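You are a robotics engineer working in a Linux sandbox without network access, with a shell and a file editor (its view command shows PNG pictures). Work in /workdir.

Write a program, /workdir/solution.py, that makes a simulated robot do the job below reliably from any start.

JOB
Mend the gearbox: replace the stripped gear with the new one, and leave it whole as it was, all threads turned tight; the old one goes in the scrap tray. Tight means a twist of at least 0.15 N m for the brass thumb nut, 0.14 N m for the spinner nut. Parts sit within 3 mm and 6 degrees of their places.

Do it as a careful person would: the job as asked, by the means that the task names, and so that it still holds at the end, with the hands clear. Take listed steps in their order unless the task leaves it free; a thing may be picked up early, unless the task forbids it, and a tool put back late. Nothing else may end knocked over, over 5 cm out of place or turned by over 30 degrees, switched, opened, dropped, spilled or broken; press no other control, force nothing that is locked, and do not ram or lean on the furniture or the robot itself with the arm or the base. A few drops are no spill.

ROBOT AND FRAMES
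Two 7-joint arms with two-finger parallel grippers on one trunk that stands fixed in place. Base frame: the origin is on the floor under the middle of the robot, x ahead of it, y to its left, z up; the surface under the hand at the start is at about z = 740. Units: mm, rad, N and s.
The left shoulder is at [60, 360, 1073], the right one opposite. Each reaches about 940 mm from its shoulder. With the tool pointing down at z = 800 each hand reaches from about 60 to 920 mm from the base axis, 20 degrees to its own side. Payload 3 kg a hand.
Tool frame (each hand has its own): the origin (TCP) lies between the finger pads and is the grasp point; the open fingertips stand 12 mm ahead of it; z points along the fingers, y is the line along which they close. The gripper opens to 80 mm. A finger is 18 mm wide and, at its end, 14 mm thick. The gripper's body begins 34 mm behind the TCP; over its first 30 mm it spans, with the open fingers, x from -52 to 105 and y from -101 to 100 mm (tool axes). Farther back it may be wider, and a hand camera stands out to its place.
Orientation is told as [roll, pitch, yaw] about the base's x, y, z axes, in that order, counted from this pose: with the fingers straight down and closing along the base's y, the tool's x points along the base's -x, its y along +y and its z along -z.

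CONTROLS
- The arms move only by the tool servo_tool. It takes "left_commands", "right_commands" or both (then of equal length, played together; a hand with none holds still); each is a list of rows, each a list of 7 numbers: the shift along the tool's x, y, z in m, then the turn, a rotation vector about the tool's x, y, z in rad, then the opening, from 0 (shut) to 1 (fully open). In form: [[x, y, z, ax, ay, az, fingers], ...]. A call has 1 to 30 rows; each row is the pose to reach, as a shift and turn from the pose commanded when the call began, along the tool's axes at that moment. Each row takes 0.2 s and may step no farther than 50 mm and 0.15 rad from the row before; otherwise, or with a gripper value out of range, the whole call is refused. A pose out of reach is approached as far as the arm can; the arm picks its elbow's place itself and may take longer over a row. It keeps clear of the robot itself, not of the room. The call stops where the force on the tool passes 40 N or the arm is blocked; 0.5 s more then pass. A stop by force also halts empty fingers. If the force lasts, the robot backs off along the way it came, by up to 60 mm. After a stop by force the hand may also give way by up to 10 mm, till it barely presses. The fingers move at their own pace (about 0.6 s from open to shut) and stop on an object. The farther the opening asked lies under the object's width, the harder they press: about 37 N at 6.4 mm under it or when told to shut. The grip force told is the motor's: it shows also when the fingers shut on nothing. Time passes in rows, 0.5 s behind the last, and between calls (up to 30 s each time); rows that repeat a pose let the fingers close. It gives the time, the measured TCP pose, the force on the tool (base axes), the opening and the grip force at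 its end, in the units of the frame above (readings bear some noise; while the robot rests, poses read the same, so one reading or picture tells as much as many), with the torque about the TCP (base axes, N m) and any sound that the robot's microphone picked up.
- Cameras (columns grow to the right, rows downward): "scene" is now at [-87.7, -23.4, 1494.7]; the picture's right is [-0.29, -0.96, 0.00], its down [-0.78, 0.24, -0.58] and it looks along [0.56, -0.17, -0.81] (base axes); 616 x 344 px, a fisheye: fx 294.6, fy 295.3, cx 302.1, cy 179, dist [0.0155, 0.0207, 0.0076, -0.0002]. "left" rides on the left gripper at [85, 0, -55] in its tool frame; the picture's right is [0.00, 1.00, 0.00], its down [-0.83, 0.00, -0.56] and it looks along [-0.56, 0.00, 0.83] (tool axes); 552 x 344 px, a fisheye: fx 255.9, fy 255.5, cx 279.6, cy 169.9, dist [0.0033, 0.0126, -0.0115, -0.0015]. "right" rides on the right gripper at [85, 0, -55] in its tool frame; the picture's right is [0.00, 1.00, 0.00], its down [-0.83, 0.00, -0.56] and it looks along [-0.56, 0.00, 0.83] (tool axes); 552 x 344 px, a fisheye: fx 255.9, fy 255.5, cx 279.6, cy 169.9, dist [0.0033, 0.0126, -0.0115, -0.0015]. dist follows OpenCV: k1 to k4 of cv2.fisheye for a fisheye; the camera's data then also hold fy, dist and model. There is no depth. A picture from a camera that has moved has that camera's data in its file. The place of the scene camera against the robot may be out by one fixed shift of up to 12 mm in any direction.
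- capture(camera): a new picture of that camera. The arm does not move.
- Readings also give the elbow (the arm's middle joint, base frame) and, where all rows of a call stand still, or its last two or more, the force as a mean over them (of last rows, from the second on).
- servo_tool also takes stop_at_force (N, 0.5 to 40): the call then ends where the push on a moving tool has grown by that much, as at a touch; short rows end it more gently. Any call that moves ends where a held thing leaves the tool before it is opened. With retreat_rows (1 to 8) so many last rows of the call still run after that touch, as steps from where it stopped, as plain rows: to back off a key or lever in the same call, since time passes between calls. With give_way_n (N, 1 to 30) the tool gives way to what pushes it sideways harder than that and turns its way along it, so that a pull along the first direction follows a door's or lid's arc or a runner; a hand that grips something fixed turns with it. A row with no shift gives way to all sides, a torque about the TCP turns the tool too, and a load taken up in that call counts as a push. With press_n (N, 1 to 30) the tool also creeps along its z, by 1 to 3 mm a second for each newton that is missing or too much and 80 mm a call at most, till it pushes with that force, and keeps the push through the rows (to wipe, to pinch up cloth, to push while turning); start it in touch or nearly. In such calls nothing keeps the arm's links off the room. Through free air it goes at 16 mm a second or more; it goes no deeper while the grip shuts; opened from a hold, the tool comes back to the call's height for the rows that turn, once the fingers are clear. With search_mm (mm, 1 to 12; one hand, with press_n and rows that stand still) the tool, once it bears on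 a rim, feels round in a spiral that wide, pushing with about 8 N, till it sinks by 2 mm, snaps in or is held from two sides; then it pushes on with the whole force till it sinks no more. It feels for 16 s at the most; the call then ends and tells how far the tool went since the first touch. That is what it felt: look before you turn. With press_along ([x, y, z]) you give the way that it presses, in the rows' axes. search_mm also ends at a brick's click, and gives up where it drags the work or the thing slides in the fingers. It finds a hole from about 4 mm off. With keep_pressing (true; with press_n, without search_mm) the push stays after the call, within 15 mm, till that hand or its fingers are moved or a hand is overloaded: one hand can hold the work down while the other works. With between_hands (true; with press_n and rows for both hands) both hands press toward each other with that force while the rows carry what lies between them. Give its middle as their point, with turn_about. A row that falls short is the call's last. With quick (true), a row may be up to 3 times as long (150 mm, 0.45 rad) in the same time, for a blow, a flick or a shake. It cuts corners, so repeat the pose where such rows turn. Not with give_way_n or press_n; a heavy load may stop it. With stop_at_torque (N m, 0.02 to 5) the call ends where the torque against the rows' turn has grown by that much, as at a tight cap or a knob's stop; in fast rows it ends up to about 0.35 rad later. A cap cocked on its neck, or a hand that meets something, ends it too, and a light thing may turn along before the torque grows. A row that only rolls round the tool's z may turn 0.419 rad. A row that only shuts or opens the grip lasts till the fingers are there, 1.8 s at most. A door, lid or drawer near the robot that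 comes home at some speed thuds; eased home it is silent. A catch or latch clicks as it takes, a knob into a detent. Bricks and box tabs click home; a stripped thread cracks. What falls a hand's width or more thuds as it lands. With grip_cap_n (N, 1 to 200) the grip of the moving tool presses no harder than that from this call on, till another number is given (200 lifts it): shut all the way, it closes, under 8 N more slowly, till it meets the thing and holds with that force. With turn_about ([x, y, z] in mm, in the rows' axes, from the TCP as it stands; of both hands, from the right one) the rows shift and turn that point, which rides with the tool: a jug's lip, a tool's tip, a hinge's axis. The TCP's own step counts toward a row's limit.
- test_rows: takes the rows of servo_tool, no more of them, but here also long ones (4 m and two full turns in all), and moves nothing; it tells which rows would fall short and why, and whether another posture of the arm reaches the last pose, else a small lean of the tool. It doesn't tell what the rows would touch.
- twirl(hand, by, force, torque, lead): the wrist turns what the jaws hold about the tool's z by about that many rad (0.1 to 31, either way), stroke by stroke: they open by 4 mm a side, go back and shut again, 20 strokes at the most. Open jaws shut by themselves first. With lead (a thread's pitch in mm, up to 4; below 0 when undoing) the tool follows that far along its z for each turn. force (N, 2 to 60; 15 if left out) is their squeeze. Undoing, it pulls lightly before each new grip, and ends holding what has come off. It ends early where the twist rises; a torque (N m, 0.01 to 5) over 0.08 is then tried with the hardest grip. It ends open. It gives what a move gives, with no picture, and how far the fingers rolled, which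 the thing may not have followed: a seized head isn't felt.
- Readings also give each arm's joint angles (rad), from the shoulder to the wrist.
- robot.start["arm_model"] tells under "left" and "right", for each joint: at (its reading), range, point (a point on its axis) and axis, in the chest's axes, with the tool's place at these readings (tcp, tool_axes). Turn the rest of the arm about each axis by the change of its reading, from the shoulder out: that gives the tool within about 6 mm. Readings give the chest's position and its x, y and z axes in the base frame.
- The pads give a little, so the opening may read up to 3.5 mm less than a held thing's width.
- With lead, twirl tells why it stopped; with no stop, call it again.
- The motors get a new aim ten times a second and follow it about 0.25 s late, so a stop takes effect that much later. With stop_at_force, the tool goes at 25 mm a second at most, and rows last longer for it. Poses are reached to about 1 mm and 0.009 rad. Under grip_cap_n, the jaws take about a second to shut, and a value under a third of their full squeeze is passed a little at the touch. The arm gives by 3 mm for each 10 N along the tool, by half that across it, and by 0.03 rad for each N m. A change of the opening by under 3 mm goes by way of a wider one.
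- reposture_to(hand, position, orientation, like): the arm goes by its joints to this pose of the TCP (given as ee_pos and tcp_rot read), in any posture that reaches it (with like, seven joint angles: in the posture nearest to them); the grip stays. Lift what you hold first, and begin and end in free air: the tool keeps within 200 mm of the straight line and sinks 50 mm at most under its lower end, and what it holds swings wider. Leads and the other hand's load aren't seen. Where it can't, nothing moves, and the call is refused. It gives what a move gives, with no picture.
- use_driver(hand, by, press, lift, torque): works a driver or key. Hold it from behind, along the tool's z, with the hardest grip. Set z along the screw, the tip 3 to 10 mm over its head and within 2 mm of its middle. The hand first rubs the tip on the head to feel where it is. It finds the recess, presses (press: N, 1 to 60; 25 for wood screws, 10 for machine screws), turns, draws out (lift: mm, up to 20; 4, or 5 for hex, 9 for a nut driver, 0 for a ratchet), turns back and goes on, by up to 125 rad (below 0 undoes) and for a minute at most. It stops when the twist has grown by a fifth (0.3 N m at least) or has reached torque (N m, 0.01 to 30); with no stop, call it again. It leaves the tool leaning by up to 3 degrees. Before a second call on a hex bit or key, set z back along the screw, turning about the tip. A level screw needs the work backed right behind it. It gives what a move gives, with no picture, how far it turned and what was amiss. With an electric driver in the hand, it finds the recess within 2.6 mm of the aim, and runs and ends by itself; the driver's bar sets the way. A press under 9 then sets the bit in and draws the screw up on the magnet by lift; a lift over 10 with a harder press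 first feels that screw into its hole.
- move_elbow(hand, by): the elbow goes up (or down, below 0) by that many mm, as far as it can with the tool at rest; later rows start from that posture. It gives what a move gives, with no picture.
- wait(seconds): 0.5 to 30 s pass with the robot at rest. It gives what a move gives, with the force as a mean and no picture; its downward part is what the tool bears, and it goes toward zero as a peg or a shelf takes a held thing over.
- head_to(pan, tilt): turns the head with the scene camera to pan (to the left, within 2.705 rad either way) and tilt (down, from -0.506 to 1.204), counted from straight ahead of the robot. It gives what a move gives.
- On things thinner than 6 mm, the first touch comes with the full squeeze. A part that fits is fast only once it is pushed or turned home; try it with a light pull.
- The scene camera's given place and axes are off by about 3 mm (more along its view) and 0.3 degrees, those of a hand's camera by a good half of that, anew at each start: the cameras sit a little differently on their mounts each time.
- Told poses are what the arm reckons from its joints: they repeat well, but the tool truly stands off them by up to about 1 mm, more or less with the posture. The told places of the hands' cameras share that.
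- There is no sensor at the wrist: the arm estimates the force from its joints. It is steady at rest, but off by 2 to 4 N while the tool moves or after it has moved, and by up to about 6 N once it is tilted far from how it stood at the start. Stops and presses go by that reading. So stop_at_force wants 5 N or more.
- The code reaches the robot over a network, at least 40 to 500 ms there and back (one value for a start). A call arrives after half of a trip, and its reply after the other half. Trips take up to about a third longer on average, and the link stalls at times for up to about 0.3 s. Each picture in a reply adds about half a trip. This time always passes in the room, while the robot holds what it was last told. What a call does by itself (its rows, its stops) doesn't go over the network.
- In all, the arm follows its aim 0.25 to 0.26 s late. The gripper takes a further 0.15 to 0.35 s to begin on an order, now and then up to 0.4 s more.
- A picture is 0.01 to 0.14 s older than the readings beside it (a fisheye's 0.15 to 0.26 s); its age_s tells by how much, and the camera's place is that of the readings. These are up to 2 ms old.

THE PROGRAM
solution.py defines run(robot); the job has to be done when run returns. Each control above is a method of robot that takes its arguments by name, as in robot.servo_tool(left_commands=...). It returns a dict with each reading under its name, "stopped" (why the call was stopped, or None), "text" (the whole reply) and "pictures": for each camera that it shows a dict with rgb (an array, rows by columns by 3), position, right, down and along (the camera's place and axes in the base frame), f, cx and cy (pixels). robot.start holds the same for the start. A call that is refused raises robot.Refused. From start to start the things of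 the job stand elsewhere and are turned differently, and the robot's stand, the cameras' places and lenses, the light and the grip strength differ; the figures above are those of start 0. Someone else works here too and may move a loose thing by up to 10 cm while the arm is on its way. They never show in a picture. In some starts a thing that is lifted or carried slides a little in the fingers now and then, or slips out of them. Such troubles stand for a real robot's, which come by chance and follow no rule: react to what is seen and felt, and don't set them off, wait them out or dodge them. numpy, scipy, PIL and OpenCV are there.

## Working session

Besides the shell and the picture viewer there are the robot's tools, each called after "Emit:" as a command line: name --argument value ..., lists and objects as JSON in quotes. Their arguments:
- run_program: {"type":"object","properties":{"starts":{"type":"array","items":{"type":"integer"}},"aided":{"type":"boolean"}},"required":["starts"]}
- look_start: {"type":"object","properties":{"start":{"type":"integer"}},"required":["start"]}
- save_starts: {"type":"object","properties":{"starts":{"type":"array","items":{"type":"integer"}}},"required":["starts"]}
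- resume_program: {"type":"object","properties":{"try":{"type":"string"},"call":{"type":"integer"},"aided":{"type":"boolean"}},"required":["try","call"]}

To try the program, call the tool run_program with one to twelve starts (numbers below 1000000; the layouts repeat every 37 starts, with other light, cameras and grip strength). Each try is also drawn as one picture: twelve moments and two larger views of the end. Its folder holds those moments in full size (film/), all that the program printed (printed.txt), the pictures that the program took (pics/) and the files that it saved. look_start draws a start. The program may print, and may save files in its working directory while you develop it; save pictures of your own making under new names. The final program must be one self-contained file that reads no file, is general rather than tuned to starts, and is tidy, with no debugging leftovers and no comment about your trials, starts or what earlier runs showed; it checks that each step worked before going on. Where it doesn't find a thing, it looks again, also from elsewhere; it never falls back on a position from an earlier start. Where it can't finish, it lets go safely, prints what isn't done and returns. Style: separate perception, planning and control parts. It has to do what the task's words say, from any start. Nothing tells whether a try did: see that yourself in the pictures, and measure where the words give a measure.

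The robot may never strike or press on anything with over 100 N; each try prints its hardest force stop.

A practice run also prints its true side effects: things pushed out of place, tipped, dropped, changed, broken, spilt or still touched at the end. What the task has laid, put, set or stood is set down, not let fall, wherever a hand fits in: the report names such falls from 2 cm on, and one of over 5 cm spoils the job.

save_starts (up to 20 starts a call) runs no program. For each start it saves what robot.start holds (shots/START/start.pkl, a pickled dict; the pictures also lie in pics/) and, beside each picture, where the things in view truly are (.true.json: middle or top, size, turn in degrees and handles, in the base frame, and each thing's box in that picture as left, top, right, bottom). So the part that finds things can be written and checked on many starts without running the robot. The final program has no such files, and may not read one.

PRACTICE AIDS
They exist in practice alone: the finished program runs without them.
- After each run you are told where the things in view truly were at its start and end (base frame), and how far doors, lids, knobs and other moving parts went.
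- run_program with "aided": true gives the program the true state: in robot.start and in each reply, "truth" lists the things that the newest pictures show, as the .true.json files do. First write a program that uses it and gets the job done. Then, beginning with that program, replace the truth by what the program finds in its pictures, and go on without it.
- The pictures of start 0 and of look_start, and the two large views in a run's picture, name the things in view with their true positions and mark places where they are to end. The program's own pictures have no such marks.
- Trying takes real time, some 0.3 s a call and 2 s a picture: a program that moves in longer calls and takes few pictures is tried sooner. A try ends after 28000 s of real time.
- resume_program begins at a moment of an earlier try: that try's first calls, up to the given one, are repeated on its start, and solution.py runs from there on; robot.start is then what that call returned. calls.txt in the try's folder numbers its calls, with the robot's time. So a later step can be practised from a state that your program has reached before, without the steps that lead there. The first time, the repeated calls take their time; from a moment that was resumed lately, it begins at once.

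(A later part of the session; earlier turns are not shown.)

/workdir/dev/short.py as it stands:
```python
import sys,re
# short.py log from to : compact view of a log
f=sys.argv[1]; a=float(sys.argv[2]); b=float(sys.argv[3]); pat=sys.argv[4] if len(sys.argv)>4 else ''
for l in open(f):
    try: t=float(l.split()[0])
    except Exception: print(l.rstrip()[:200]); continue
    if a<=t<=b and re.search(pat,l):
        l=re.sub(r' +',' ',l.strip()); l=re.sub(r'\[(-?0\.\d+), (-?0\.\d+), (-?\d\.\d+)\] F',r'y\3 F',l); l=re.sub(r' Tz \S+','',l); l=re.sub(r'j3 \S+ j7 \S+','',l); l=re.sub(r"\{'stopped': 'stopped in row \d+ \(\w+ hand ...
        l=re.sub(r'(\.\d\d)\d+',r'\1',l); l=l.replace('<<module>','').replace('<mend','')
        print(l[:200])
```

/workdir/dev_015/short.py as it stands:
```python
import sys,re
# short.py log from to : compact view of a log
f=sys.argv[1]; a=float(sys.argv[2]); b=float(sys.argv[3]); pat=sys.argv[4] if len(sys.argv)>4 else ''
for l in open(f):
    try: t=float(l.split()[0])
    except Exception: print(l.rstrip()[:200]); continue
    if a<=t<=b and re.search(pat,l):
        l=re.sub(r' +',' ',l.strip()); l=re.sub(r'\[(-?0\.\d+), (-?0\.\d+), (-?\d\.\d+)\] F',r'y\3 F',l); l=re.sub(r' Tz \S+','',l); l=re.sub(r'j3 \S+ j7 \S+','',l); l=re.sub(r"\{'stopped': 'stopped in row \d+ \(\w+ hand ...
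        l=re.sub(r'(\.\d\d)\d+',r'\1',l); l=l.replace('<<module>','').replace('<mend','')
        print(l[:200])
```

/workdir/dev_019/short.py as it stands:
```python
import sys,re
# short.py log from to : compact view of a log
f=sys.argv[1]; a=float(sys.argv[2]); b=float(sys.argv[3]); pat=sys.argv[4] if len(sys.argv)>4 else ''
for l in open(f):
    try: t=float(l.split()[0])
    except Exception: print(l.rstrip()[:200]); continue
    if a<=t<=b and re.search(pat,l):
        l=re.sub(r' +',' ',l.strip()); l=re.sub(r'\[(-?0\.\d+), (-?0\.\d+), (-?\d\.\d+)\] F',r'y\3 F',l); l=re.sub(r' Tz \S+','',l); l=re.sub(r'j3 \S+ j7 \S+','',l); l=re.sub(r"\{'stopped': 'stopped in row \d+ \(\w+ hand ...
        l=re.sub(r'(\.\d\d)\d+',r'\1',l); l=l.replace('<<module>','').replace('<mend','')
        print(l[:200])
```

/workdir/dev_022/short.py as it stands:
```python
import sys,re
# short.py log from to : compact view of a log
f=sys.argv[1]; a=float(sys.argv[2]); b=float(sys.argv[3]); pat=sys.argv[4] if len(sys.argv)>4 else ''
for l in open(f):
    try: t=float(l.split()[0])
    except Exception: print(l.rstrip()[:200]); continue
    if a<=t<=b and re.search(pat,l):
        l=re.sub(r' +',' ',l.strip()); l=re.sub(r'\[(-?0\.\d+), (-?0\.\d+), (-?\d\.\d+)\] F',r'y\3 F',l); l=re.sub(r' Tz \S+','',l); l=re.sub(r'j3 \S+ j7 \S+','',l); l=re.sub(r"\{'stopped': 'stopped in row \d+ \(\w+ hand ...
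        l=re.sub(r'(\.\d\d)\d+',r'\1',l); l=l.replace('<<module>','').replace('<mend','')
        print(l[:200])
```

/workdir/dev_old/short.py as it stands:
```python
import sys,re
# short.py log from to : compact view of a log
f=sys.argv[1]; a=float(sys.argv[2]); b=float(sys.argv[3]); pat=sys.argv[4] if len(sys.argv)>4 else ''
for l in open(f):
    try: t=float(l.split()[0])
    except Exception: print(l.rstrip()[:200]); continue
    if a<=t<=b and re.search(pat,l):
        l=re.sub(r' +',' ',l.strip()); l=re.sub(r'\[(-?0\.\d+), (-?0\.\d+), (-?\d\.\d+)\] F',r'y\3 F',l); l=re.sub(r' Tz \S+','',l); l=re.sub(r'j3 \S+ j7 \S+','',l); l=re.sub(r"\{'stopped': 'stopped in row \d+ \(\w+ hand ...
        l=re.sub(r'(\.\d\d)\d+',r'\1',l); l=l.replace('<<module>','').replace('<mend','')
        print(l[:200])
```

```bash
cd /workdir && sed -n 1,400p dev/p_job.py
```

```text
# ----------------------------------------------------------------------------------------
# The job
# ----------------------------------------------------------------------------------------

ATTEMPTS = 8
LANDING_LEVELS = (TABLE + 7, DECK + 4, NUT.seat, PROPELLER.seat)
NUDGES = [np.zeros(2)] + [size * heading(k * QUARTER + size) for size in (0.9, 1.8) for k in range(4)]


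class Bench:
    """What is known of the bench, and the looking that keeps it up to date."""

    def __init__(self, hands):
        self.hands = hands
        self.things = {}
        self.doubtful = set()       # parts that may have fallen or toppled since they were last held
        self.misses = Counter()     # grips in a row that came to nothing
        self.mat = self.table = self.leaflets = BENCH.blank() > 0

    def note(self, thing):
        self.things[thing.kind.part] = thing
        return thing

    def terrain(self, *without):
        return Terrain([thing for kind, thing in self.things.items() if kind not in without], self.leaflets)

    def others(self, sought):
        """The things that may hide the sought one or pass for it."""
        return [thing for kind, thing in self.things.items() if kind is not sought
                and (kind.width or kind is STAND or (kind, sought) == (TRAY, GUARD))]

    def use(self, arm):
        """The hand of this arm, with the other one out of its way."""
        for hand in self.hands:
            if hand.arm != arm:
                hand.travel(hand.arm.rest())
        return next(hand for hand in self.hands if hand.arm == arm)

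    def look(self, hand):
        view = hand.look()
        view.confine(self.table)
        return view

    def survey(self):
        """Find the gearbox, the tray, the new gear and the parts board from high up."""
        views, found, sought = [], {}, (TRAY, GUARD, NEW_GEAR, BOARD)
        for shift in ((0, 0), (-130, 0), (30, 130), (-60, 260)):
            for hand in self.hands:
                hand.travel(hand.arm.lookout(*shift), FULL_OPENING)
                views.append(hand.look())
            for kind in [kind for kind in sought if kind not in found]:
                guess = Thing(kind, at((700, 0), GUARD.seat if kind is GUARD else TABLE))
                likeness, thing = best(view.find(guess, 750, found.values()) for view in views)
                if likeness > GOOD_LIKENESS:
                    found[kind] = thing
            if len(found) == len(sought):
                break
        for kind in (TRAY, GUARD, NEW_GEAR):
            if kind not in found:
                raise Lost(f"the {kind.name} is nowhere to be seen")
        self.things = found
        self.note_gearbox(found[GUARD].pos, found[GUARD].yaw)
        self.mat = find_mat(views)
        self.leaflets = find_leaflets(views, self.mat, self.things.values())
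        self.table = (hull_of(self.mat) > 0) & (Terrain([], self.leaflets).heights <= TABLE)

    def note_gearbox(self, xy, yaw):
        """Note the gearbox with all its parts. Its y points to the robot."""
        stand = self.note(Thing(STAND, at(xy, TABLE), QUARTER + wrap(yaw - QUARTER, np.pi)))
        for part in (*STRIP_ORDER, OLD_GEAR):
            self.note(seated(part, stand))

    def measure_gearbox(self, hand):
        """Place the gearbox by its thumb nuts, seen slantwise. Their spacing tells how far off they are."""
        stand = self.things[STAND]
        for back, height in ((115, 210), (90, 195), (140, 250)):
            hand.travel(Pose(stand.point(0, back, height), stand.yaw - QUARTER), FULL_OPENING)
            view = hand.look()
            likenesses, nuts = zip(*(view.find(self.things[nut], 35) for nut in NUTS))
            span, middle = nuts[0].pos - nuts[1].pos, (nuts[0].pos + nuts[1].pos) / 2
            scale = 2 * STUD_OFFSET / max(np.linalg.norm(span), 1)
            if min(likenesses) > FAIR_LIKENESS and abs(scale - 1) < 0.05:
                return self.note_gearbox(view.eye + scale * (middle - view.eye), np.arctan2(span[1], span[0]))
        raise Trouble("the gearbox cannot be made out from close by")

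    def spot(self, view, kind, reach):
        """Look for the thing, upright, in the view and note its place; tells whether it was there."""
        last = self.things[kind]
        likeness, thing = view.find(last, reach, self.others(kind))
        if likeness < GOOD_LIKENESS:
            return False
        if kind.width and distance(thing.pos, last.pos) > 8:
            supports = {BOARD, TRAY} & self.things.keys()
            for support in supports:
                self.spot(view, support, 130)
            settled = Terrain(map(self.things.get, supports), BENCH.blank()).settled(thing)
            _, thing = view.find(settled, 30, self.others(kind))
        self.note(view.centred_on_holes(thing) if kind.holes else thing)
        return True

    def track_down(self, hand, view, part, reach, unchecked):
        """Take a close look at whatever in the view might be the part; tells whether it was found."""
        last, others, terrain = self.things[part], self.others(part), self.terrain(part)
        matches = []
        for z in LANDING_LEVELS:
            guess = Thing(part, at(last.pos, z), last.yaw)
            showing = view.flatten(view.evidence(guess, others) > 0, BENCH, z + part.level) > 0
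            allowed = unchecked & grown(showing, 9) & grown(np.abs(terrain.heights - z) < 12, 12)
            for _ in range(4 if z < DECK else 1):
                matches.append(view.find(guess, reach, others, allowed))
                allowed &= ~BENCH.within(1.5 * part.radius, matches[-1][1].pos)
        for likeness, guess in sorted(matches, key=lambda match: -match[0]):
            if likeness > FAINT_LIKENESS and BENCH.read(unchecked, guess.pos):
                if self.examine(hand, guess, terrain):
                    return True
                unchecked &= ~BENCH.within(12, guess.pos)
        return False

    def examine(self, hand, guess, terrain):
        """Look at the part from three sides and note how it lies; tells whether it was there."""
        part, views = guess.kind, []
        for pose in slant_viewpoints(hand.arm, guess, terrain):
            hand.travel(pose, FULL_OPENING)
            views.append(self.look(hand))
        likeness, thing = recognise(views, [*terrain.ledges(guess)] or [(guess, self.table)], self.others(part))
        if likeness < (CLOSE_LIKENESS if part is PROPELLER else FAIR_LIKENESS):
            return False
        flat = terrain.settled(thing)
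        if abs(thing.slope) > 0.04 or abs(thing.pos[2] - flat.pos[2]) > 4 or thing.pos[2] > TABLE + 20:
            thing = replace(thing, kind=thing.kind.askew())
        elif not part.round:
            thing = flat
        self.doubtful.add(part)
        self.note(thing)
        return True

    def locate(self, hand, kind):
        """Find the thing where it was last known or around there."""
        unchecked = self.table.copy()
        for pose, reach in viewpoints(hand.arm, self.things[kind], self.terrain(kind)):
            hand.travel(pose, None if hand.load else FULL_OPENING)
            view = self.look(hand)
            if (kind not in self.doubtful and self.spot(view, kind, reach)
                    or kind.width and self.track_down(hand, view, kind, reach + 130, unchecked)):
                return self.things[kind]
        raise Lost(f"the {kind.name} is nowhere to be seen")

    def is_in_place(self, hand, kind):
        """Whether the hand's camera sees the thing where it was."""
        last = self.things[kind]
        likeness, thing = hand.look().find(last, 15, self.others(kind))
        return likeness > GOOD_LIKENESS and distance(thing.point(60), last.point(60)) < 8

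    def free_place(self, hand, part, holds, near, allowed=True):
        """A place on the mat for the part that suits the holds, checked by a look from above."""
        terrain = self.terrain(part)
        for _ in range(6):
            thing = plan_free_place(part, holds, near, self.mat & allowed, terrain)
            above = Pose(at(thing.pos, TRAVEL_HEIGHT), hand.arm.azimuth(thing.pos))
            hand.travel(plan_look(hand.arm, above, self.terrain()))
            view = hand.look()
            movable = pieces_of(other for other in self.things.values() if other.kind.width)
            news = view.on_bench(view.seen & ~view.covered_by(movable)) & BENCH.within(150, thing.pos)
            self.mat = np.where(news, find_mat([view]), self.mat)
            if free_room(part, thing.pos, thing.yaw, self.mat, terrain) > 6:
                return thing
        raise Trouble(f"there is no free place for the {part.name}")

    def take_up(self, hand, thing):
        """Count the thing as held from now on."""
        hand.load = Load(thing, hand.aim.at_height(hand.pos[2]))
        del self.things[thing.kind.part]
        self.misses[thing.kind.part] = 0
        if thing.kind.upright:
            self.doubtful.discard(thing.kind.part)

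    def carry(self, hand, goal):
        """Take what the hand holds to above the goal."""
        hand.fly(plan_carry(hand.arm, hand.load, hand.aim, goal, self.things[STAND], self.terrain()), step=35)


class Gearbox:
    """Where the parts sit in the gearbox, and how a hand gets them off and on."""

    def __init__(self, hand, bench):
        self.hand, self.bench = hand, bench
        self.stand, self.studs = bench.things[STAND], {}
        self.mounted = {*STRIP_ORDER, OLD_GEAR}

    def seat(self, part):
        """The part at its place, by what the hand has felt of the shaft and the studs."""
        thing = seated(part, self.stand)
        xy, yaw = self.studs.get(part, thing.pos[:2]), thing.yaw
        if part is GUARD and len(self.studs) == 2:
            span = self.studs[NUTS[0]] - self.studs[NUTS[1]]
            xy, yaw = np.mean([xy, *self.studs.values()], axis=0), np.arctan2(span[1], span[0])
        thing = Thing(part, at(xy, part.seat), yaw)
        return replace(thing, yaw=self.hand.arm.easy_yaw(thing))

    def seat_pose(self, part):
        thing = self.seat(part)
        return grip_pose(thing, thing.yaw)

    def mount(self, part):
        self.mounted.add(part)
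        self.bench.note(self.seat(part))

    def stroke(self, part, xy):
        """The yaws between which the wrist works a nut, and how far the nut travels meanwhile."""
        low, high = self.hand.arm.yaw_range(xy, outward=3.0)
        return low, high, part.pitch * (high - low) / (2 * np.pi)

    def close_on(self, part, pose):
        hand = self.hand
        hand.travel(pose.at_height(max(pose.pos[2], part.seat + part.height) + 28), part.width + FINGER_ROOM)
        if hand.feel_down(pose.pos[2], slow_from=pose.pos[2] + 3) and hand.pos[2] > pose.pos[2] + 3:
            raise Missed(f"something is in the way of the {part.name}")
        hand.grip(part)

    def detach(self, part):
        """Get the part into the fingers and free of its thread or nearly off the shaft."""
        hand, pose = self.hand, self.seat_pose(part)
        if part.pitch:
            self.unscrew(part, pose)
        else:
            self.close_on(part, pose)
        underside = hand.pos[2] - part.grip + 1 if part.pitch else part.seat
        self.mounted.discard(part)
        self.bench.take_up(hand, Thing(part, at(self.seat(part).pos, underside), hand.aim.yaw))
        if not part.pitch:
            hand.move(hand.aim.over(hand.pos).at_height(SHAFT_TOP + hand.load.hang(hand.aim) - 6), step=6)

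    def unscrew(self, part, pose):
        """Undo the nut stroke by stroke, until it follows a light pull."""
        hand, z = self.hand, pose.pos[2]
        low, high, lead = self.stroke(part, pose.pos)
        self.close_on(part, replace(pose, yaw=low + QUARTER))
        hand.grip(part, Pose(at(hand.pos, z), low))
        hand.move(hand.aim.over(hand.pos))
        centres = []
        for _ in range(int(part.thread / lead) + 10):
            centres.append(hand.pos[:2])
            start = hand.pos[2]
            end = Pose(at(np.mean(centres[-4:], axis=0), start + lead), high)
            hand.follow([end, end.shifted(3 * UP)])
            if hand.pos[2] > start + lead + 1.8:
                break
            centres.append(hand.pos[:2])
            z += hand.pos[2] - start
            hand.grip(part, Pose(at(end.pos, z), low))
        else:
            hand.release(part)
            raise Trouble(f"the {part.name} does not come off")
        if len(centres) > 6 and part is SPINNER:
            self.stand = replace(self.stand, pos=at(np.mean(centres, axis=0), TABLE))
        elif len(centres) > 6:
            self.studs[part] = np.mean(centres, axis=0)

    def attach(self, part):
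        """Put the part in the fingers onto its place and see that it is home."""
        pose = self.seat_pose(part).at_height(part.seat + self.hand.load.hang(self.hand.aim))
        if part.pitch:
            self.start_thread(part, pose)
            self.screw_home(part)
        else:
            self.slide_on(part, pose)
        self.press_home(part)

    def slide_on(self, part, pose):
        """Lower the part over the shaft, jiggling it wherever it catches."""
        hand, home, jiggles = self.hand, pose.pos[2], 0
        self.bench.carry(hand, pose)
        for attempt, nudge in enumerate(NUDGES[1:] + NUDGES):
            hand.feel_down(home - 4)
            height = hand.pos[2] - home
            jiggles += height < 11
            if height < 1.5 or jiggles > 4:
                hand.release(part)
                return self.mount(part)
            if height < 11:
                turn = (0.07 if part.round else 0.012) * (-1) ** attempt * (1 + attempt // 2 % 2)
                pressed = hand.aim.shifted(-2.5 * UP)
                hand.follow([pressed.turned(share * turn) for share in (0, 0.5, 1, 1, part.round)])
                hand.move(hand.aim.at_height(hand.pos[2] + 1))
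            else:
                hand.move(hand.aim.shifted(2 * UP))
                hand.move(hand.aim.over(pose.pos[:2] + nudge))
        hand.move(hand.aim.over(pose.pos).at_height(SHAFT_TOP + home - part.seat + 3), step=6)
        raise Mishap(f"the {part.name} does not go over the shaft")

    def press_home(self, part):
        """Press lightly on the part's top, which also tells how high it sits."""
        hand = self.hand
        touch = part.seat + part.height + FINGERTIP
        hand.move(hand.aim.at_height(touch + 14), step=15)
        hand.move(hand.aim, opening=0 if part.pitch else 10)
        if not hand.feel_down(touch - 5) or abs(hand.pos[2] - touch) > 2.5:
            raise Mishap(f"the {part.name} does not sit on its seat")

    def start_thread(self, part, pose):
        """Set the nut on its thread and turn it until it withstands a light pull."""
        hand, mouth = self.hand, pose.pos[2] + part.thread
        low, high, lead = self.stroke(part, pose.pos)
        self.bench.carry(hand, replace(pose, yaw=high))
        for nudge in NUDGES[:5]:
            if nudge.any():
                hand.move(Pose(at(pose.pos[:2] + nudge, hand.aim.pos[2]), high))
            hand.feel_down(mouth - 4)
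            hand.move(hand.aim.shifted(-PRESS * UP))
            hand.move(replace(hand.aim, yaw=low).shifted(-lead * UP))
            turned = hand.pos[2]
            hand.move(hand.aim.at_height(turned + 3))
            if hand.pos[2] < turned + 1.5:
                return self.mount(part)
        raise Mishap(f"the {part.name} does not take the thread")

    def screw_home(self, part):
        """Turn until the pads slip on the nut, then have the wrist confirm the twist."""
        hand, seat, stalls = self.hand, self.seat_pose(part), 0
        low, high, lead = self.stroke(part, seat.pos)
        for stroke in range(1, int(part.thread / lead) + 10):
            pose = seat.shifted(max(part.thread - stroke * lead, 0) * UP)
            hand.grip(part, replace(pose, yaw=high))
            start = hand.pos[2]
            # Aimed a little high, the hand sinks only while the thread draws it down.
            hand.move(replace(pose, yaw=low).at_height(start + 0.6))
            stalls = stalls + 1 if hand.pos[2] > start else 0
            if stalls >= 2 or stroke * lead > part.thread + 1:
                hand.grip(part, replace(pose, yaw=(low + high) / 2))
                if hand.twirl(part, part.torque + 0.03):
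                    return hand.release(part)
        hand.release(part)
        raise Mishap(f"the {part.name} does not get tight")


class Job:
    """The steps of the repair. Each can be begun anew from wherever its part has got to."""

    def __init__(self, robot):
        self.hands = [Hand(robot, "left"), Hand(robot, "right")]
        self.bench = Bench(self.hands)
        self.worker = self.gearbox = None
        self.steps = ([(f"take off the {part.name}", self.strip, part) for part in STRIP_ORDER]
                      + [("put the stripped gear in the scrap tray", self.scrap, OLD_GEAR)]
                      + [(f"fit the {part.name}", self.fit, part) for part in BUILD_ORDER]
                      + [("see that the stripped gear is still in the tray", self.scrap, OLD_GEAR)])

    def mend(self):
        bench = self.bench
        bench.survey()
        self.hands.sort(key=lambda hand: distance(hand.arm.shoulder, bench.things[STAND].pos))
        self.worker = bench.use(self.hands[0].arm)
        if BOARD in bench.things:
            bench.locate(self.worker, BOARD)
        bench.measure_gearbox(self.worker)
        self.gearbox = Gearbox(self.worker, bench)
        while self.steps:
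            self.persist(*self.steps[0][1:])
            self.steps.pop(0)

    def persist(self, step, part):
        """Run the step until it has worked."""
        for _ in range(ATTEMPTS):
            try:
                for hand in self.hands:
                    hand.unclasp()
                    if hand.load:
                        self.put_away(hand)
                return step(part)
            except Mishap as mishap:
                print(f"{mishap}; trying again")
                self.note_mishap(part, mishap)
        raise Trouble(f"the {part.name} gave trouble {ATTEMPTS} times")

    def note_mishap(self, part, mishap):
        """A part that slipped near the gearbox is felt for on its seat before it is looked for."""
        if isinstance(mishap, Slipped):
            self.bench.doubtful.add(self.bench.note(mishap.thing).kind)
            if mishap.thing.kind is part and distance(mishap.thing.pos, self.gearbox.seat(part).pos) < PORCH + 30:
                self.gearbox.mounted.add(part)
        elif isinstance(mishap, Missed) and part in self.bench.doubtful:
            self.gearbox.mounted.discard(part)
        self.bench.doubtful.add(part)

    def strip(self, part):
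        try:
            self.take(part, [Hold(self.worker.arm)])
        except Lost as trouble:
            print(f"{trouble}; leaving it until the gearbox is bare")
        else:
            self.put_away(self.worker)

    def fit(self, part):
        if part in self.gearbox.mounted:
            self.strip(part)
        self.take(part, [Hold(self.worker.arm, centred=part.round)])
        if self.worker.load.kind.astray:
            raise Mishap(f"the {part.name} may sit askew in the fingers")
```

```bash
cd /workdir && sed -n '401,$p' dev/p_job.py
```

```text
        self.gearbox.attach(part)

    def scrap(self, part):
        bench = self.bench
        if part not in self.gearbox.mounted and self.is_scrapped(part):
            return
        tray, terrain = bench.locate(self.nearest_hand(TRAY), TRAY), bench.terrain(part)
        wanted = [hold for hold in ways_to_hold(part, self.arms) if plan_tray_place(hold, part, tray, terrain)]
        if not wanted:
            raise Lost("neither hand reaches into the scrap tray")
        hold = self.take(part, wanted)
        if not self.lay_on(TRAY, hold, plan_tray_place):
            raise Mishap("the scrap tray is no longer where this hand can get at it")
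        if not self.is_scrapped(part):
            raise Mishap("the stripped gear stands outside the scrap tray")

    def is_scrapped(self, part):
        hand = self.nearest_hand(part)
        gear = self.bench.locate(hand, part)
        return in_tray(gear, self.bench.locate(hand, TRAY))

    @property
    def arms(self):
        return [hand.arm for hand in self.hands]

    def nearest_hand(self, kind):
        """The hand to look for the thing with: the working one, unless the thing is beyond it."""
        place, arm = self.bench.things[kind].pos, self.worker.arm
        if distance(place, arm.shoulder) > ARM_LENGTH + 100:
            arm = min(self.arms, key=lambda arm: distance(place, arm.shoulder))
        return self.bench.use(arm)

    def take(self, part, wanted):
        """Get the part, upright, into one of the wanted holds, if need be by way of places on the mat."""
        bench, mounted = self.bench, self.gearbox.mounted
        for _ in range(ATTEMPTS):
            if part in mounted:
                thing, hold = self.gearbox.seat(part), Hold(self.worker.arm, centred=part.round)
            else:
                thing, hold = self.get_at(part, wanted)
            hand, upright = bench.use(hold.arm), hold.righting(thing.kind.lean)
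            served = next((other for other in wanted if hold.serves_as(other)), None)
            served = served if thing.kind.upright or thing.kind.roll and not hold.pitch else None
            place = None if served else bench.free_place(hand, part, [upright, hold, wanted[0]], thing.pos)
            if part in mounted:
                self.gearbox.detach(part)
            elif not self.pick_up(hand, hold, thing):
                continue
            if thing.kind.roll and not hold.pitch:
                self.turn_over(hand)
            if served:
                return served
            self.set_down(hand, upright, place)
        raise Lost(f"the {part.name} cannot be got into the hand that needs it")

    def get_at(self, part, wanted):
        """The part as it lies and a hold for it. One that is hemmed in or eludes the grip is freed first."""
        bench = self.bench
        for _ in range(ATTEMPTS):
            thing, terrain = bench.locate(self.nearest_hand(part), part), bench.terrain(part)
            pick = plan_pick(self.arms, wanted, thing, terrain)
            drag = (not pick or bench.misses[part] > 1) and self.drag_for(thing, terrain)
            if drag:
                self.slide(*drag)
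            elif pick:
                return pick
            else:
                self.make_room(thing)
        raise Lost(f"the {part.name} cannot be got into the open")

    def drag_for(self, thing, terrain):
        return plan_drag(self.arms, thing, self.bench.things[STAND], self.bench.table, terrain)

    def slide(self, arm, poses, result):
        bench, part = self.bench, result.kind.part
        bench.doubtful.add(part)
        bench.use(arm).drag(poses)
        bench.note(result)
        bench.misses[part] = 0

    def make_room(self, thing):
        """Move a loose part that is in the way well clear of the thing."""
        bench, reach = self.bench, thing.kind.radius + 110
        loose = [part for part, other in bench.things.items()
                 if part.width and other is not thing and part not in self.gearbox.mounted
                 and distance(other.pos, thing.pos) < reach and plan_pick(self.arms, [], other, bench.terrain(part))]
        if not loose:
            raise Lost(f"neither hand can get at the {thing.kind.name}")

        def rank(part):
            terrain = bench.terrain(part, thing.kind.part)
            helps = plan_pick(self.arms, [], thing, terrain) or self.drag_for(thing, terrain)
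            return not helps, distance(bench.things[part].pos, thing.pos)

        part = min(loose, key=rank)
        hold = self.take(part, ways_to_hold(part, self.arms))
        hand, away = bench.use(hold.arm), ~BENCH.within(reach, thing.pos)
        self.set_down(hand, hold, bench.free_place(hand, part, [hold], hand.pos, away))

    def pick_up(self, hand, hold, thing):
        """Grip the thing; tells whether it was still there at a last close look."""
        bench, kind, terrain = self.bench, thing.kind, self.bench.terrain(thing.kind.part)
        pose, opening = plan_grip(hold, thing, terrain), kind.width + FINGER_ROOM
        if not hold.pitch and not kind.astray:
            closer = pose.shifted(at((20 - kind.offset) * heading(pose.yaw), 100))
            hand.travel(plan_look(hand.arm, closer, terrain), FULL_OPENING)
            examined = kind in bench.doubtful
            if not bench.spot(bench.look(hand), kind, 8 if examined else 130) and not examined:
                bench.doubtful.add(kind)
                return False
            if distance(bench.things[kind].pos, thing.pos) > 8 and not examined:
                return False
            thing = bench.things[kind]
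            pose = plan_grip(hold, thing, terrain) or pose
        above = pose.at_height(max(pose.pos[2], thing.pos[2] + kind.height + FINGERTIP) + 22)
        if hand.aim.pitch == pose.pitch and abs(hand.aim.yaw - pose.yaw) < 0.2 and distance(hand.pos, pose.pos) < 30:
            hand.fly([hand.aim.over(pose.pos)], opening)
            hand.fly([above], step=30)
        else:
            hand.travel(above, opening)
        bench.doubtful.add(kind.part)
        bench.misses[kind.part] += 1
        if hand.feel_down(pose.pos[2], slow_from=pose.pos[2] + 3):
            if hand.pos[2] > pose.pos[2] + 3:
                raise Missed(f"something is in the way of the {kind.name}")
            hand.move(hand.aim.shifted(0.8 * UP))
        hand.grip(kind)
        if hold.centred:
            hand.grip(kind, hand.aim.turned(hold.sweep))
        bench.take_up(hand, thing)
        return True

    def turn_over(self, hand):
        """Roll the propeller about its length: the other hand turns it by a blade while this one lets go."""
        helper = next(other for other in self.hands if other is not hand)
        showing, approach, turned = plan_turnover(hand.arm)
        self.bench.carry(hand, showing)
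        hand.fly([showing])
        helper.fly(approach[:1], opening=40)
        helper.fly(approach[1:], step=15)
        helper.move(helper.aim, opening=0)
        load, hand.load = hand.load, None
        hand.move(hand.aim, opening=50)
        helper.play([(pose, 0.0) for pose in helper.aim.line_to(turned)])
        hand.move(hand.aim, opening=0)
        helper.move(helper.aim, opening=40)
        helper.follow([helper.aim.over(approach[1].pos), *approach[1::-1], helper.arm.rest()])
        hand.load = replace(load, thing=replace(load.thing, kind=PROPELLER.askew()))
        hand.check_load()

    def hover(self, hand, hold, thing):
        """Carry what the hand holds to above where it is to stand as this thing."""
        pose = plan_grip(hold, thing, self.bench.terrain())
        if pose is None:
            raise Mishap(f"the hand has no room to set the {thing.kind.name} down")
        self.bench.carry(hand, pose)

    def lower(self, hand, thing):
        """Lower what the hand holds until it rests, and let go."""
        kind = hand.load.kind
        floor = self.bench.terrain().lowest(hand.aim, kind.width)
        rest = max(thing.pos[2] + hand.load.hang(hand.aim), floor)
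        if not hand.feel_down(floor - 20, slow_from=rest + 12) or hand.pos[2] > rest + 20:
            raise Mishap(f"the {kind.name} does not come to rest as it should")
        self.bench.note(replace(thing, yaw=hand.load.yaw(hand.aim)))
        hand.release(kind)

    def set_down(self, hand, hold, thing):
        self.hover(hand, hold, thing)
        self.lower(hand, thing)

    def lay_on(self, support, hold, plan_place):
        """Set the load down at its planned place on the support; tells whether there was one."""
        bench, hand = self.bench, self.bench.use(hold.arm)
        for located in (False, True):
            thing = plan_place(hold, hand.load.kind.part, bench.things[support], bench.terrain())
            if thing is None:
                return False
            self.hover(hand, hold, thing)
            if located or bench.is_in_place(hand, support):
                break
            try:
                bench.locate(hand, support)
            except Lost:
                return False
        self.lower(hand, thing)
        return True

    def put_away(self, hand):
        """Lay what the hand holds on the parts board, or else on the mat."""
        load = hand.load
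        hold = Hold(hand.arm, hand.aim.pitch, turn=load.pose.yaw - load.thing.yaw)
        has_slot = load.kind.upright and load.kind.part in BOARD_SLOTS and BOARD in self.bench.things
        if not (has_slot and self.lay_on(BOARD, hold, plan_slot)):
            self.set_down(hand, hold, self.bench.free_place(hand, load.kind.part, [hold], hand.pos))

    def withdraw(self):
        """Set down whatever is still held and take the hands away."""
        for hand in self.hands:
            try:
                if hand.load:
                    self.put_away(hand)
            except Trouble as trouble:
                print(trouble)
                if hand.load and hand.feel_down(TABLE):
                    hand.release(hand.load.kind)
            hand.unclasp()
            hand.travel(hand.arm.rest())


def run(robot):
    job = Job(robot)
    for stage in (job.mend, job.withdraw):
        try:
            stage()
        except (Trouble, robot.Refused) as trouble:
            print(f"Stopped: {trouble}.")
    if job.steps:
        print("Not done: " + "; ".join(name for name, _, _ in job.steps) + ".")
    else:
        print("The gearbox is mended and the stripped gear is in the scrap tray.")
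```

```bash
cd /workdir && ls runs | tail -30; for s in 24 25; do echo == $s; tail -40 runs/023_start$s/log.txt | cut -c1-220; done; cat dev/p_inj.py dev/p_test.py dev/p_dbg.py dev/build.sh dev/ev.sh
```

```text
020_start3
020_start4
020_start7
020_start9
021_start0
021_start3
022_start0
022_start10
022_start12
022_start13
022_start17
022_start2
022_start20
022_start23
022_start25
022_start3
022_start5
022_start8
023_start0
023_start10
023_start13
023_start15
023_start18
023_start2
023_start21
023_start24
023_start25
023_start3
023_start5
023_start6
== 24
       [ 7.48, -5.  , 10.  ],
       [ 8.31, -3.44,  0.  ],
       [ 8.31, -3.44, 10.  ],
       [ 8.83, -1.76,  0.  ],
       [ 8.83, -1.76, 10.  ]]), array([[  8.,   3.,   4.],
       [  8.,   3.,   6.],
       [ 40.,  15.,   4.],
       [ 40.,  15.,   6.],
       [ 75.,  12.,   4.],
       [ 75.,  12.,   6.],
       [ 95.,   6.,   4.],
       [ 95.,   6.,   6.],
       [100.,   0.,   4.],
       [100.,   0.,   6.],
       [ 95.,  -5.,   4.],
       [ 95.,  -5.,   6.],
       [ 75.,  -7.,   4.],
       [ 75.,  -7.,   6.],
       [ 40.,  -7.,   4.],
       [ 40.,  -7.,   6.],
       [  8.,  -3.,   4.],
       [  8.,  -3.,   6.]]), array([[  -8.,   -3.,    4.],
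       [  -8.,   -3.,    6.],
       [ -40.,  -15.,    4.],
       [ -40.,  -15.,    6.],
       [ -75.,  -12.,    4.],
       [ -75.,  -12.,    6.],
       [ -95.,   -6.,    4.],
       [ -95.,   -6.,    6.],
       [-100.,    0.,    4.],
       [-100.,    0.,    6.],
       [ -95.,    5.,    4.],
       [ -95.,    5.,    6.],
       [ -75.,    7.,    4.],
       [ -75.,    7.,    6.],
       [ -40.,    7.,    4.],
       [ -40.,    7.,    6.],
       [  -8.,    3.,    4.],
       [  -8.,    3.,    6.]])), level=5, round=False, shown=None, marks=(), holes=((0, 3.3),), width=18, slack=3.5, grip=13, depth=0.0, offset=0.0, seat=854, pitch=0.0, thread=0.0, torque=0.0, leans=(), rolls=(180,), le

== 25
       [ 7.48, -5.  , 10.  ],
       [ 8.31, -3.44,  0.  ],
       [ 8.31, -3.44, 10.  ],
       [ 8.83, -1.76,  0.  ],
       [ 8.83, -1.76, 10.  ]]), array([[  8.,   3.,   4.],
       [  8.,   3.,   6.],
       [ 40.,  15.,   4.],
       [ 40.,  15.,   6.],
       [ 75.,  12.,   4.],
       [ 75.,  12.,   6.],
       [ 95.,   6.,   4.],
       [ 95.,   6.,   6.],
       [100.,   0.,   4.],
       [100.,   0.,   6.],
       [ 95.,  -5.,   4.],
       [ 95.,  -5.,   6.],
       [ 75.,  -7.,   4.],
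       [ 75.,  -7.,   6.],
       [ 40.,  -7.,   4.],
       [ 40.,  -7.,   6.],
       [  8.,  -3.,   4.],
       [  8.,  -3.,   6.]]), array([[  -8.,   -3.,    4.],
       [  -8.,   -3.,    6.],
       [ -40.,  -15.,    4.],
       [ -40.,  -15.,    6.],
       [ -75.,  -12.,    4.],
       [ -75.,  -12.,    6.],
       [ -95.,   -6.,    4.],
       [ -95.,   -6.,    6.],
       [-100.,    0.,    4.],
       [-100.,    0.,    6.],
       [ -95.,    5.,    4.],
       [ -95.,    5.,    6.],
       [ -75.,    7.,    4.],
       [ -75.,    7.,    6.],
       [ -40.,    7.,    4.],
       [ -40.,    7.,    6.],
       [  -8.,    3.,    4.],
       [  -8.,    3.,    6.]])), level=5, round=False, shown=None, marks=(), holes=((0, 3.3),), width=18, slack=3.5, grip=13, depth=0.0, offset=0.0, seat=854, pitch=0.0, thread=0.0, torque=0.0, leans=(), rolls=(180,), le



# ---- practice harness: log decisions, and (with P_SLIP > 0) let parts go in mid-carry
import sys as _sys
P_SLIP = float('@P@'); MAXROW = float('@R@'); ONLY = '@O@'
_rng = np.random.default_rng(); _inj = {'left': None, 'count': {}}
_KEY = {'first': 'thumb', 'second': 'thumb', 'spinner': 'spinner', 'new': 'new gear', 'stripped': 'stripped', 'guard': 'guard', 'propeller': 'slow flyer'}
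def TR(part, near):
    T = TRUTH(_KEY[part.name.split()[0]])
    t = min(T, key=lambda t: distance(t['centre'], near), default=None)
    return t and (t['centre'], 'yaw', t['yaw'], 'tilt', t['tilt'])
def _wrap(cls, name, after):
    f = getattr(cls, name)
    def g(self, *a, **k):
        r = f(self, *a, **k); after(self, r, *a); return r
    setattr(cls, name, g)
def _ex(self, r, hand, guess, terrain):
    t = self.things[guess.kind]
    LOG('EXAMINE', guess.kind.name, guess.pos, r, *((t.pos, 'yaw %.0f lean %.0f' % (np.degrees(t.yaw), np.degrees(t.kind.lean + t.kind.roll)) + ' slope %.0f' % np.degrees(t.slope) + ' astray' * bool(t.kind.astray)) if r else ()), 'TRUE', TR(guess.kind, guess.pos))
_wrap(Bench, 'examine', _ex)
_wrap(Job, 'get_at', lambda s, r, part, w: LOG('GETAT', part.name, r[0].pos, 'lean %.0f' % np.degrees(r[0].kind.lean), 'lump' * bool(r[0].kind.slack > 4), 'side', r[1].arm.side, 'pitch %.0f' % np.degrees(r[1].pitch), 'turn %.0f' % np.degrees(r[1].turn)))
_wrap(Job, 'make_room', lambda s, r, t: LOG('DRAG-ROOM made for', t.kind.name))
_wrap(Hand, 'drag', lambda s, r, poses: LOG('DRAG', poses[0], poses[-1].pos))
_wrap(Job, 'note_mishap', lambda s, r, part, m: LOG('MISHAP', m))
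def _up(self, r, hand, thing):
    n = _inj['count'].get(thing.kind.part, 0)
    ok = not thing.kind.astray and n < 3 and (ONLY == 'all' or any(w in thing.kind.name for w in ONLY.split(',')))
    _inj['left'] = _rng.uniform(0, MAXROW) if ok and _rng.random() < P_SLIP else None
_wrap(Bench, 'take_up', _up)
def _servo(self, steps, **options):
    fr = _sys._getframe(1); names = []
    while fr: names.append(fr.f_code.co_name); fr = fr.f_back
    if self.load and _inj['left'] is not None and 'start_thread' not in names[:4] and self.opening == 0:
        w = 1.0 if 'carry' in names else 0.5
        k = int(_inj['left'] / w)
        if k < len(steps) and steps[k][0].pos[2] - self.load.hang(steps[k][0]) > TABLE + 12 and ('carry' in names or 'detach' in names or k + 5 < len(steps)):
            _inj['left'] = None; part = self.load.kind.part; _inj['count'][part] = _inj['count'].get(part, 0) + 1
            wide = min(self.load.kind.width + 5, 80)
            rest = (steps[k:] + steps[-1:] * 5)[:5]
            LOG('INJECT', part.name, steps[k][0].pos, [n for n in names if n in ('detach', 'carry', 'lower', 'slide_on', 'start_thread')])
            load, self.load = self.load, None
            if k > 22: _servo0(self, steps[:k - 10], **options)
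            _servo0(self, steps[(k - 10) * (k > 22):k] + [(p, wide + 1e-3 * i) for i, (p, _) in enumerate(rest)], **options)
            _servo0(self, [(self.aim, 0.0)] * 2)
            self.load = load; self.stopped = 'the held thing left the tool'; self.adopt_reading(); self.check_load()
            return
        _inj['left'] = max(0, _inj['left'] - w * len(steps))
    _servo0(self, steps, **options)
_servo0 = Hand.servo; Hand.servo = _servo
if P_SLIP: ATTEMPTS = 14


_init = Job.__init__
def _init2(self, robot):
    _init(self, robot)
    def reset(part):
        _inj['count'].clear()
    loop = [('r', reset, GUARD), ('fg', self.fit, GUARD), ('fp', self.fit, PROPELLER), ('sp', self.strip, PROPELLER), ('sg', self.strip, GUARD)]
    self.steps = self.steps[:5] + loop * 2
Job.__init__ = _init2


import json as _json
np.set_printoptions(precision=2, suppress=True, linewidth=220)
_log = open('log.txt', 'w'); _meta = open('meta.jsonl', 'w'); _last = {}
def LOG(*a):
    _log.write('%7.1f ' % _last.get('time', 0) + ' '.join(map(str, a)) + '\n'); _log.flush()
def TRUTH(name):
    return [t for t in _last.get('truth', []) if name in t['name'] and 'centre' in t]
class Spy:
    def __init__(s, r):
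        s._r = r; s.start = r.start; s.Refused = r.Refused; _last.update(r.start); s.n = 0
    def __getattr__(s, name):
        f = getattr(s._r, name)
        def call(**k):
            import sys
            o = f(**k); s.n += 1
            fr = sys._getframe(1); names = []
            while fr and len(names) < 12:
                names.append(fr.f_code.co_name); fr = fr.f_back
            names = [n for n in names if n not in ('play', 'servo', 'try_move', 'move', 'follow', 'fly', 'sink', '_servo', 'g', 'run', '_run', 'persist', 'mend')]
            if 'time' in o: _last.update({a: b for a, b in o.items() if a != 'truth'})
            if 'truth' in o: _last['truth'] = o['truth']
            h = k.get('hand') or k.get('camera') or ('right' if 'right_commands' in k else 'left')
            if name == 'capture':
                _meta.write(_json.dumps({'n': s.n, 'camera': h, 'by': names, **{a: b for a, b in _last.items() if a.endswith(('ee_pos', 'tcp_rot', 'width')) or a in ('truth', 'time')}}) + '\n'); _meta.flush()
                LOG('#%d' % s.n, 'capture', h, '<'.join(names[:4])); return o
            if name in ('test_rows', 'head_to'):
                LOG('#%d' % s.n, name, o.get('text', '')[:200].replace('\n', '|')); return o
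            p = np.array(o[h + '_ee_pos']); near = ''
            if o[h + '_gripper_force'] > 3:
                for t in o.get('truth', []):
                    if 'centre' in t and np.linalg.norm(np.array(t['centre']) - p) < 45 and 'board' not in t['name'] and 'tray' not in t['name']:
                        near += ' {%s %s y%.0f t%s}' % (t['name'].replace('slow flyer ', '').replace('brass thumb ', '')[:8], np.round(np.array(t['centre']) - p, 1), t['yaw'], t['tilt'])
            ex = {a: b for a, b in o.items() if not a.startswith(('left', 'right', 'chest', 'head', 'text', 'truth', 'pictures', 'time')) and b}
            if 'stopped' in ex: ex['stopped'] = ex['stopped'][:90]
            LOG('#%d' % s.n, '<'.join(names[:3]), h[0], p, o[h + '_tcp_rot'], 'F', o[h + '_wrist_force'], 'Tz', o[h + '_ft_torque'][2], 'w', o[h + '_gripper_width'], 'g%.0f' % o[h + '_gripper_force'],
                'j3 %.1f j7 %.1f' % (o[h + '_joint angles'][2], o[h + '_joint angles'][6]), near, ex or '')
            return o
        return call
_run = run
def run(robot):
    try:
        _run(Spy(robot))
    except Exception:
        import traceback; LOG(traceback.format_exc()); print(traceback.format_exc()[-600:])
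#!/bin/sh
# build.sh [dbg [p_slip maxrow only]]
cd /workdir
cat dev/p_head.py dev/p_perc.py dev/p_plan.py dev/p_ctrl.py dev/p_job.py > /tmp/final.py
if [ "$1" = dbg ]; then (cat /tmp/final.py dev/p_dbg.py; sed "s/@P@/${2:-0}/; s/@R@/${3:-30}/; s/@O@/${4:-all}/" dev/p_inj.py) > solution.py; else cp /tmp/final.py solution.py; fi
python3 -m py_compile solution.py && python3 -m pyflakes solution.py 2>/dev/null
wc -l solution.py
#!/bin/sh
# ev.sh run t0 t1
python3 /workdir/dev/short.py /workdir/runs/$1/log.txt ${2:-0} ${3:-99999} 'INJECT|EXAMINE|GETAT|DRAG' | sed -E 's/np\.float64//g; s/array//g; s/thumb nut/nut/; s/\.0,/,/g; s/\.0\]/]/g; s/.yaw., /y/; s/, .tilt., / t/; s/(\.[0-9])[0-9]+/\1/g' | cut -c1-150
```

```bash
cd /workdir && for s in 24 25; do echo == $s; grep -n -A24 Traceback runs/023_start$s/log.txt | cut -c1-160 | grep -v '\^\^'; sh dev/ev.sh 023_start$s | tail -12; grep MISHAP runs/023_start$s/log.txt | tail -4| cut -c1-160; done
```

```text
== 24
854: 1455.1 Traceback (most recent call last):
855-  File "solution.py", line 1879, in run
856-    _run(Spy(robot))
858-  File "solution.py", line 1829, in run
859-    stage()
861-  File "solution.py", line 1574, in mend
862-    self.persist(*self.steps[0][1:])
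864-  File "solution.py", line 1585, in persist
865-    return step(part)
866-  File "solution.py", line 1612, in fit
867-    self.take(part, [Hold(self.worker.arm, centred=part.round)])
869-  File "solution.py", line 1654, in take
870-    thing, hold = self.get_at(part, wanted)
872-  File "solution.py", line 1896, in g
873-    r = f(self, *a, **k); after(self, r, *a); return r
874-  File "solution.py", line 1674, in get_at
875-    thing, terrain = bench.locate(self.nearest_hand(part), part), bench.terrain(part)
877-  File "solution.py", line 1642, in nearest_hand
878-    place, arm = self.bench.things[kind].pos, self.worker.arm
       [ -95.,   -6.,    6.],
       [-100.,    0.,    4.],
       [-100.,    0.,    6.],
       [ -95.,    5.,    4.],
       [ -95.,    5.,    6.],
       [ -75.,    7.,    4.],
       [ -75.,    7.,    6.],
       [ -40.,    7.,    4.],
       [ -40.,    7.,    6.],
       [  -8.,    3.,    4.],
       [  -8.,    3.,    6.]])), level=5, round=False, shown=None, marks=(), holes=((0, 3.3),), width=18, slack=3.5, grip=13, depth=0, offset=0, seat=

 1205.2 MISHAP the fingers did not close on the propeller
 1248.2 MISHAP the left hand was stopped: it fell short
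 1295.8 MISHAP the left hand was stopped: it fell short
 1454.1 MISHAP the right hand was stopped: it fell short
== 25
683: 1279.7 Traceback (most recent call last):
684-  File "solution.py", line 1879, in run
685-    _run(Spy(robot))
687-  File "solution.py", line 1829, in run
688-    stage()
690-  File "solution.py", line 1574, in mend
691-    self.persist(*self.steps[0][1:])
693-  File "solution.py", line 1585, in persist
694-    return step(part)
695-  File "solution.py", line 1612, in fit
696-    self.take(part, [Hold(self.worker.arm, centred=part.round)])
698-  File "solution.py", line 1654, in take
699-    thing, hold = self.get_at(part, wanted)
701-  File "solution.py", line 1896, in g
702-    r = f(self, *a, **k); after(self, r, *a); return r
703-  File "solution.py", line 1674, in get_at
704-    thing, terrain = bench.locate(self.nearest_hand(part), part), bench.terrain(part)
706-  File "solution.py", line 1642, in nearest_hand
707-    place, arm = self.bench.things[kind].pos, self.worker.arm
       [ -95.,   -6.,    6.],
       [-100.,    0.,    4.],
       [-100.,    0.,    6.],
       [ -95.,    5.,    4.],
       [ -95.,    5.,    6.],
       [ -75.,    7.,    4.],
       [ -75.,    7.,    6.],
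       [ -40.,    7.,    4.],
       [ -40.,    7.,    6.],
       [  -8.,    3.,    4.],
       [  -8.,    3.,    6.]])), level=5, round=False, shown=None, marks=(), holes=((0, 3.3),), width=18, slack=3.5, grip=13, depth=0, offset=0, seat=

 1104.0 MISHAP the fingers did not close on the propeller
 1203.9 MISHAP the propeller has left the fingers
 1214.6 MISHAP the fingers did not close on the propeller
 1278.4 MISHAP the right hand was stopped: it fell short
```

```bash
cd /workdir && python3 dev/short.py runs/023_start25/log.txt 1200 1280 | cut -c1-220 | tail -32; echo; python3 dev/short.py runs/023_start24/log.txt 1180 1456 | cut -c1-220 | grep -v 'capture\|travel<examine' | tail -70
```

```text
       [ 75.,  12.,   4.],
       [ 75.,  12.,   6.],
       [ 95.,   6.,   4.],
       [ 95.,   6.,   6.],
       [100.,   0.,   4.],
       [100.,   0.,   6.],
       [ 95.,  -5.,   4.],
       [ 95.,  -5.,   6.],
       [ 75.,  -7.,   4.],
       [ 75.,  -7.,   6.],
       [ 40.,  -7.,   4.],
       [ 40.,  -7.,   6.],
       [  8.,  -3.,   4.],
       [  8.,  -3.,   6.]]), array([[  -8.,   -3.,    4.],
       [  -8.,   -3.,    6.],
       [ -40.,  -15.,    4.],
       [ -40.,  -15.,    6.],
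       [ -75.,  -12.,    4.],
       [ -75.,  -12.,    6.],
       [ -95.,   -6.,    4.],
       [ -95.,   -6.,    6.],
       [-100.,    0.,    4.],
       [-100.,    0.,    6.],
       [ -95.,    5.,    4.],
       [ -95.,    5.,    6.],
       [ -75.,    7.,    4.],
       [ -75.,    7.,    6.],
       [ -40.,    7.,    4.],
       [ -40.,    7.,    6.],
       [  -8.,    3.,    4.],
       [  -8.,    3.,    6.]])), level=5, round=False, shown=None, marks=(), holes=((0, 3.3),), width=18, slack=3.5, grip=13, depth=0.0, offset=0.0, seat=854, pitch=0.0, thread=0.0, torque=0.0, leans=


       [-8.31,  3.44, 10.  ],
       [-8.83,  1.76,  0.  ],
       [-8.83,  1.76, 10.  ],
       [-9.  ,  0.  ,  0.  ],
       [-9.  ,  0.  , 10.  ],
       [-8.83, -1.76,  0.  ],
       [-8.83, -1.76, 10.  ],
       [-8.31, -3.44,  0.  ],
       [-8.31, -3.44, 10.  ],
       [-7.48, -5.  ,  0.  ],
       [-7.48, -5.  , 10.  ],
       [-6.36, -6.36,  0.  ],
       [-6.36, -6.36, 10.  ],
       [-5.  , -7.48,  0.  ],
       [-5.  , -7.48, 10.  ],
       [-3.44, -8.31,  0.  ],
       [-3.44, -8.31, 10.  ],
       [-1.76, -8.83,  0.  ],
       [-1.76, -8.83, 10.  ],
       [-0.  , -9.  ,  0.  ],
       [-0.  , -9.  , 10.  ],
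       [ 1.76, -8.83,  0.  ],
       [ 1.76, -8.83, 10.  ],
       [ 3.44, -8.31,  0.  ],
       [ 3.44, -8.31, 10.  ],
       [ 5.  , -7.48,  0.  ],
       [ 5.  , -7.48, 10.  ],
       [ 6.36, -6.36,  0.  ],
       [ 6.36, -6.36, 10.  ],
       [ 7.48, -5.  ,  0.  ],
       [ 7.48, -5.  , 10.  ],
       [ 8.31, -3.44,  0.  ],
       [ 8.31, -3.44, 10.  ],
       [ 8.83, -1.76,  0.  ],
       [ 8.83, -1.76, 10.  ]]), array([[  8.,   3.,   4.],
       [  8.,   3.,   6.],
       [ 40.,  15.,   4.],
       [ 40.,  15.,   6.],
       [ 75.,  12.,   4.],
       [ 75.,  12.,   6.],
       [ 95.,   6.,   4.],
       [ 95.,   6.,   6.],
       [100.,   0.,   4.],
       [100.,   0.,   6.],
       [ 95.,  -5.,   4.],
       [ 95.,  -5.,   6.],
       [ 75.,  -7.,   4.],
       [ 75.,  -7.,   6.],
       [ 40.,  -7.,   4.],
       [ 40.,  -7.,   6.],
       [  8.,  -3.,   4.],
       [  8.,  -3.,   6.]]), array([[  -8.,   -3.,    4.],
       [  -8.,   -3.,    6.],
       [ -40.,  -15.,    4.],
       [ -40.,  -15.,    6.],
       [ -75.,  -12.,    4.],
       [ -75.,  -12.,    6.],
       [ -95.,   -6.,    4.],
       [ -95.,   -6.,    6.],
       [-100.,    0.,    4.],
       [-100.,    0.,    6.],
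       [ -95.,    5.,    4.],
       [ -95.,    5.,    6.],
       [ -75.,    7.,    4.],
       [ -75.,    7.,    6.],
       [ -40.,    7.,    4.],
       [ -40.,    7.,    6.],
       [  -8.,    3.,    4.],
       [  -8.,    3.,    6.]])), level=5, round=False, shown=None, marks=(), holes=((0, 3.3),), width=18, slack=3.5, grip=13, depth=0.0, offset=0.0, seat=854, pitch=0.0, thread=0.0, torque=0.0, leans=
```

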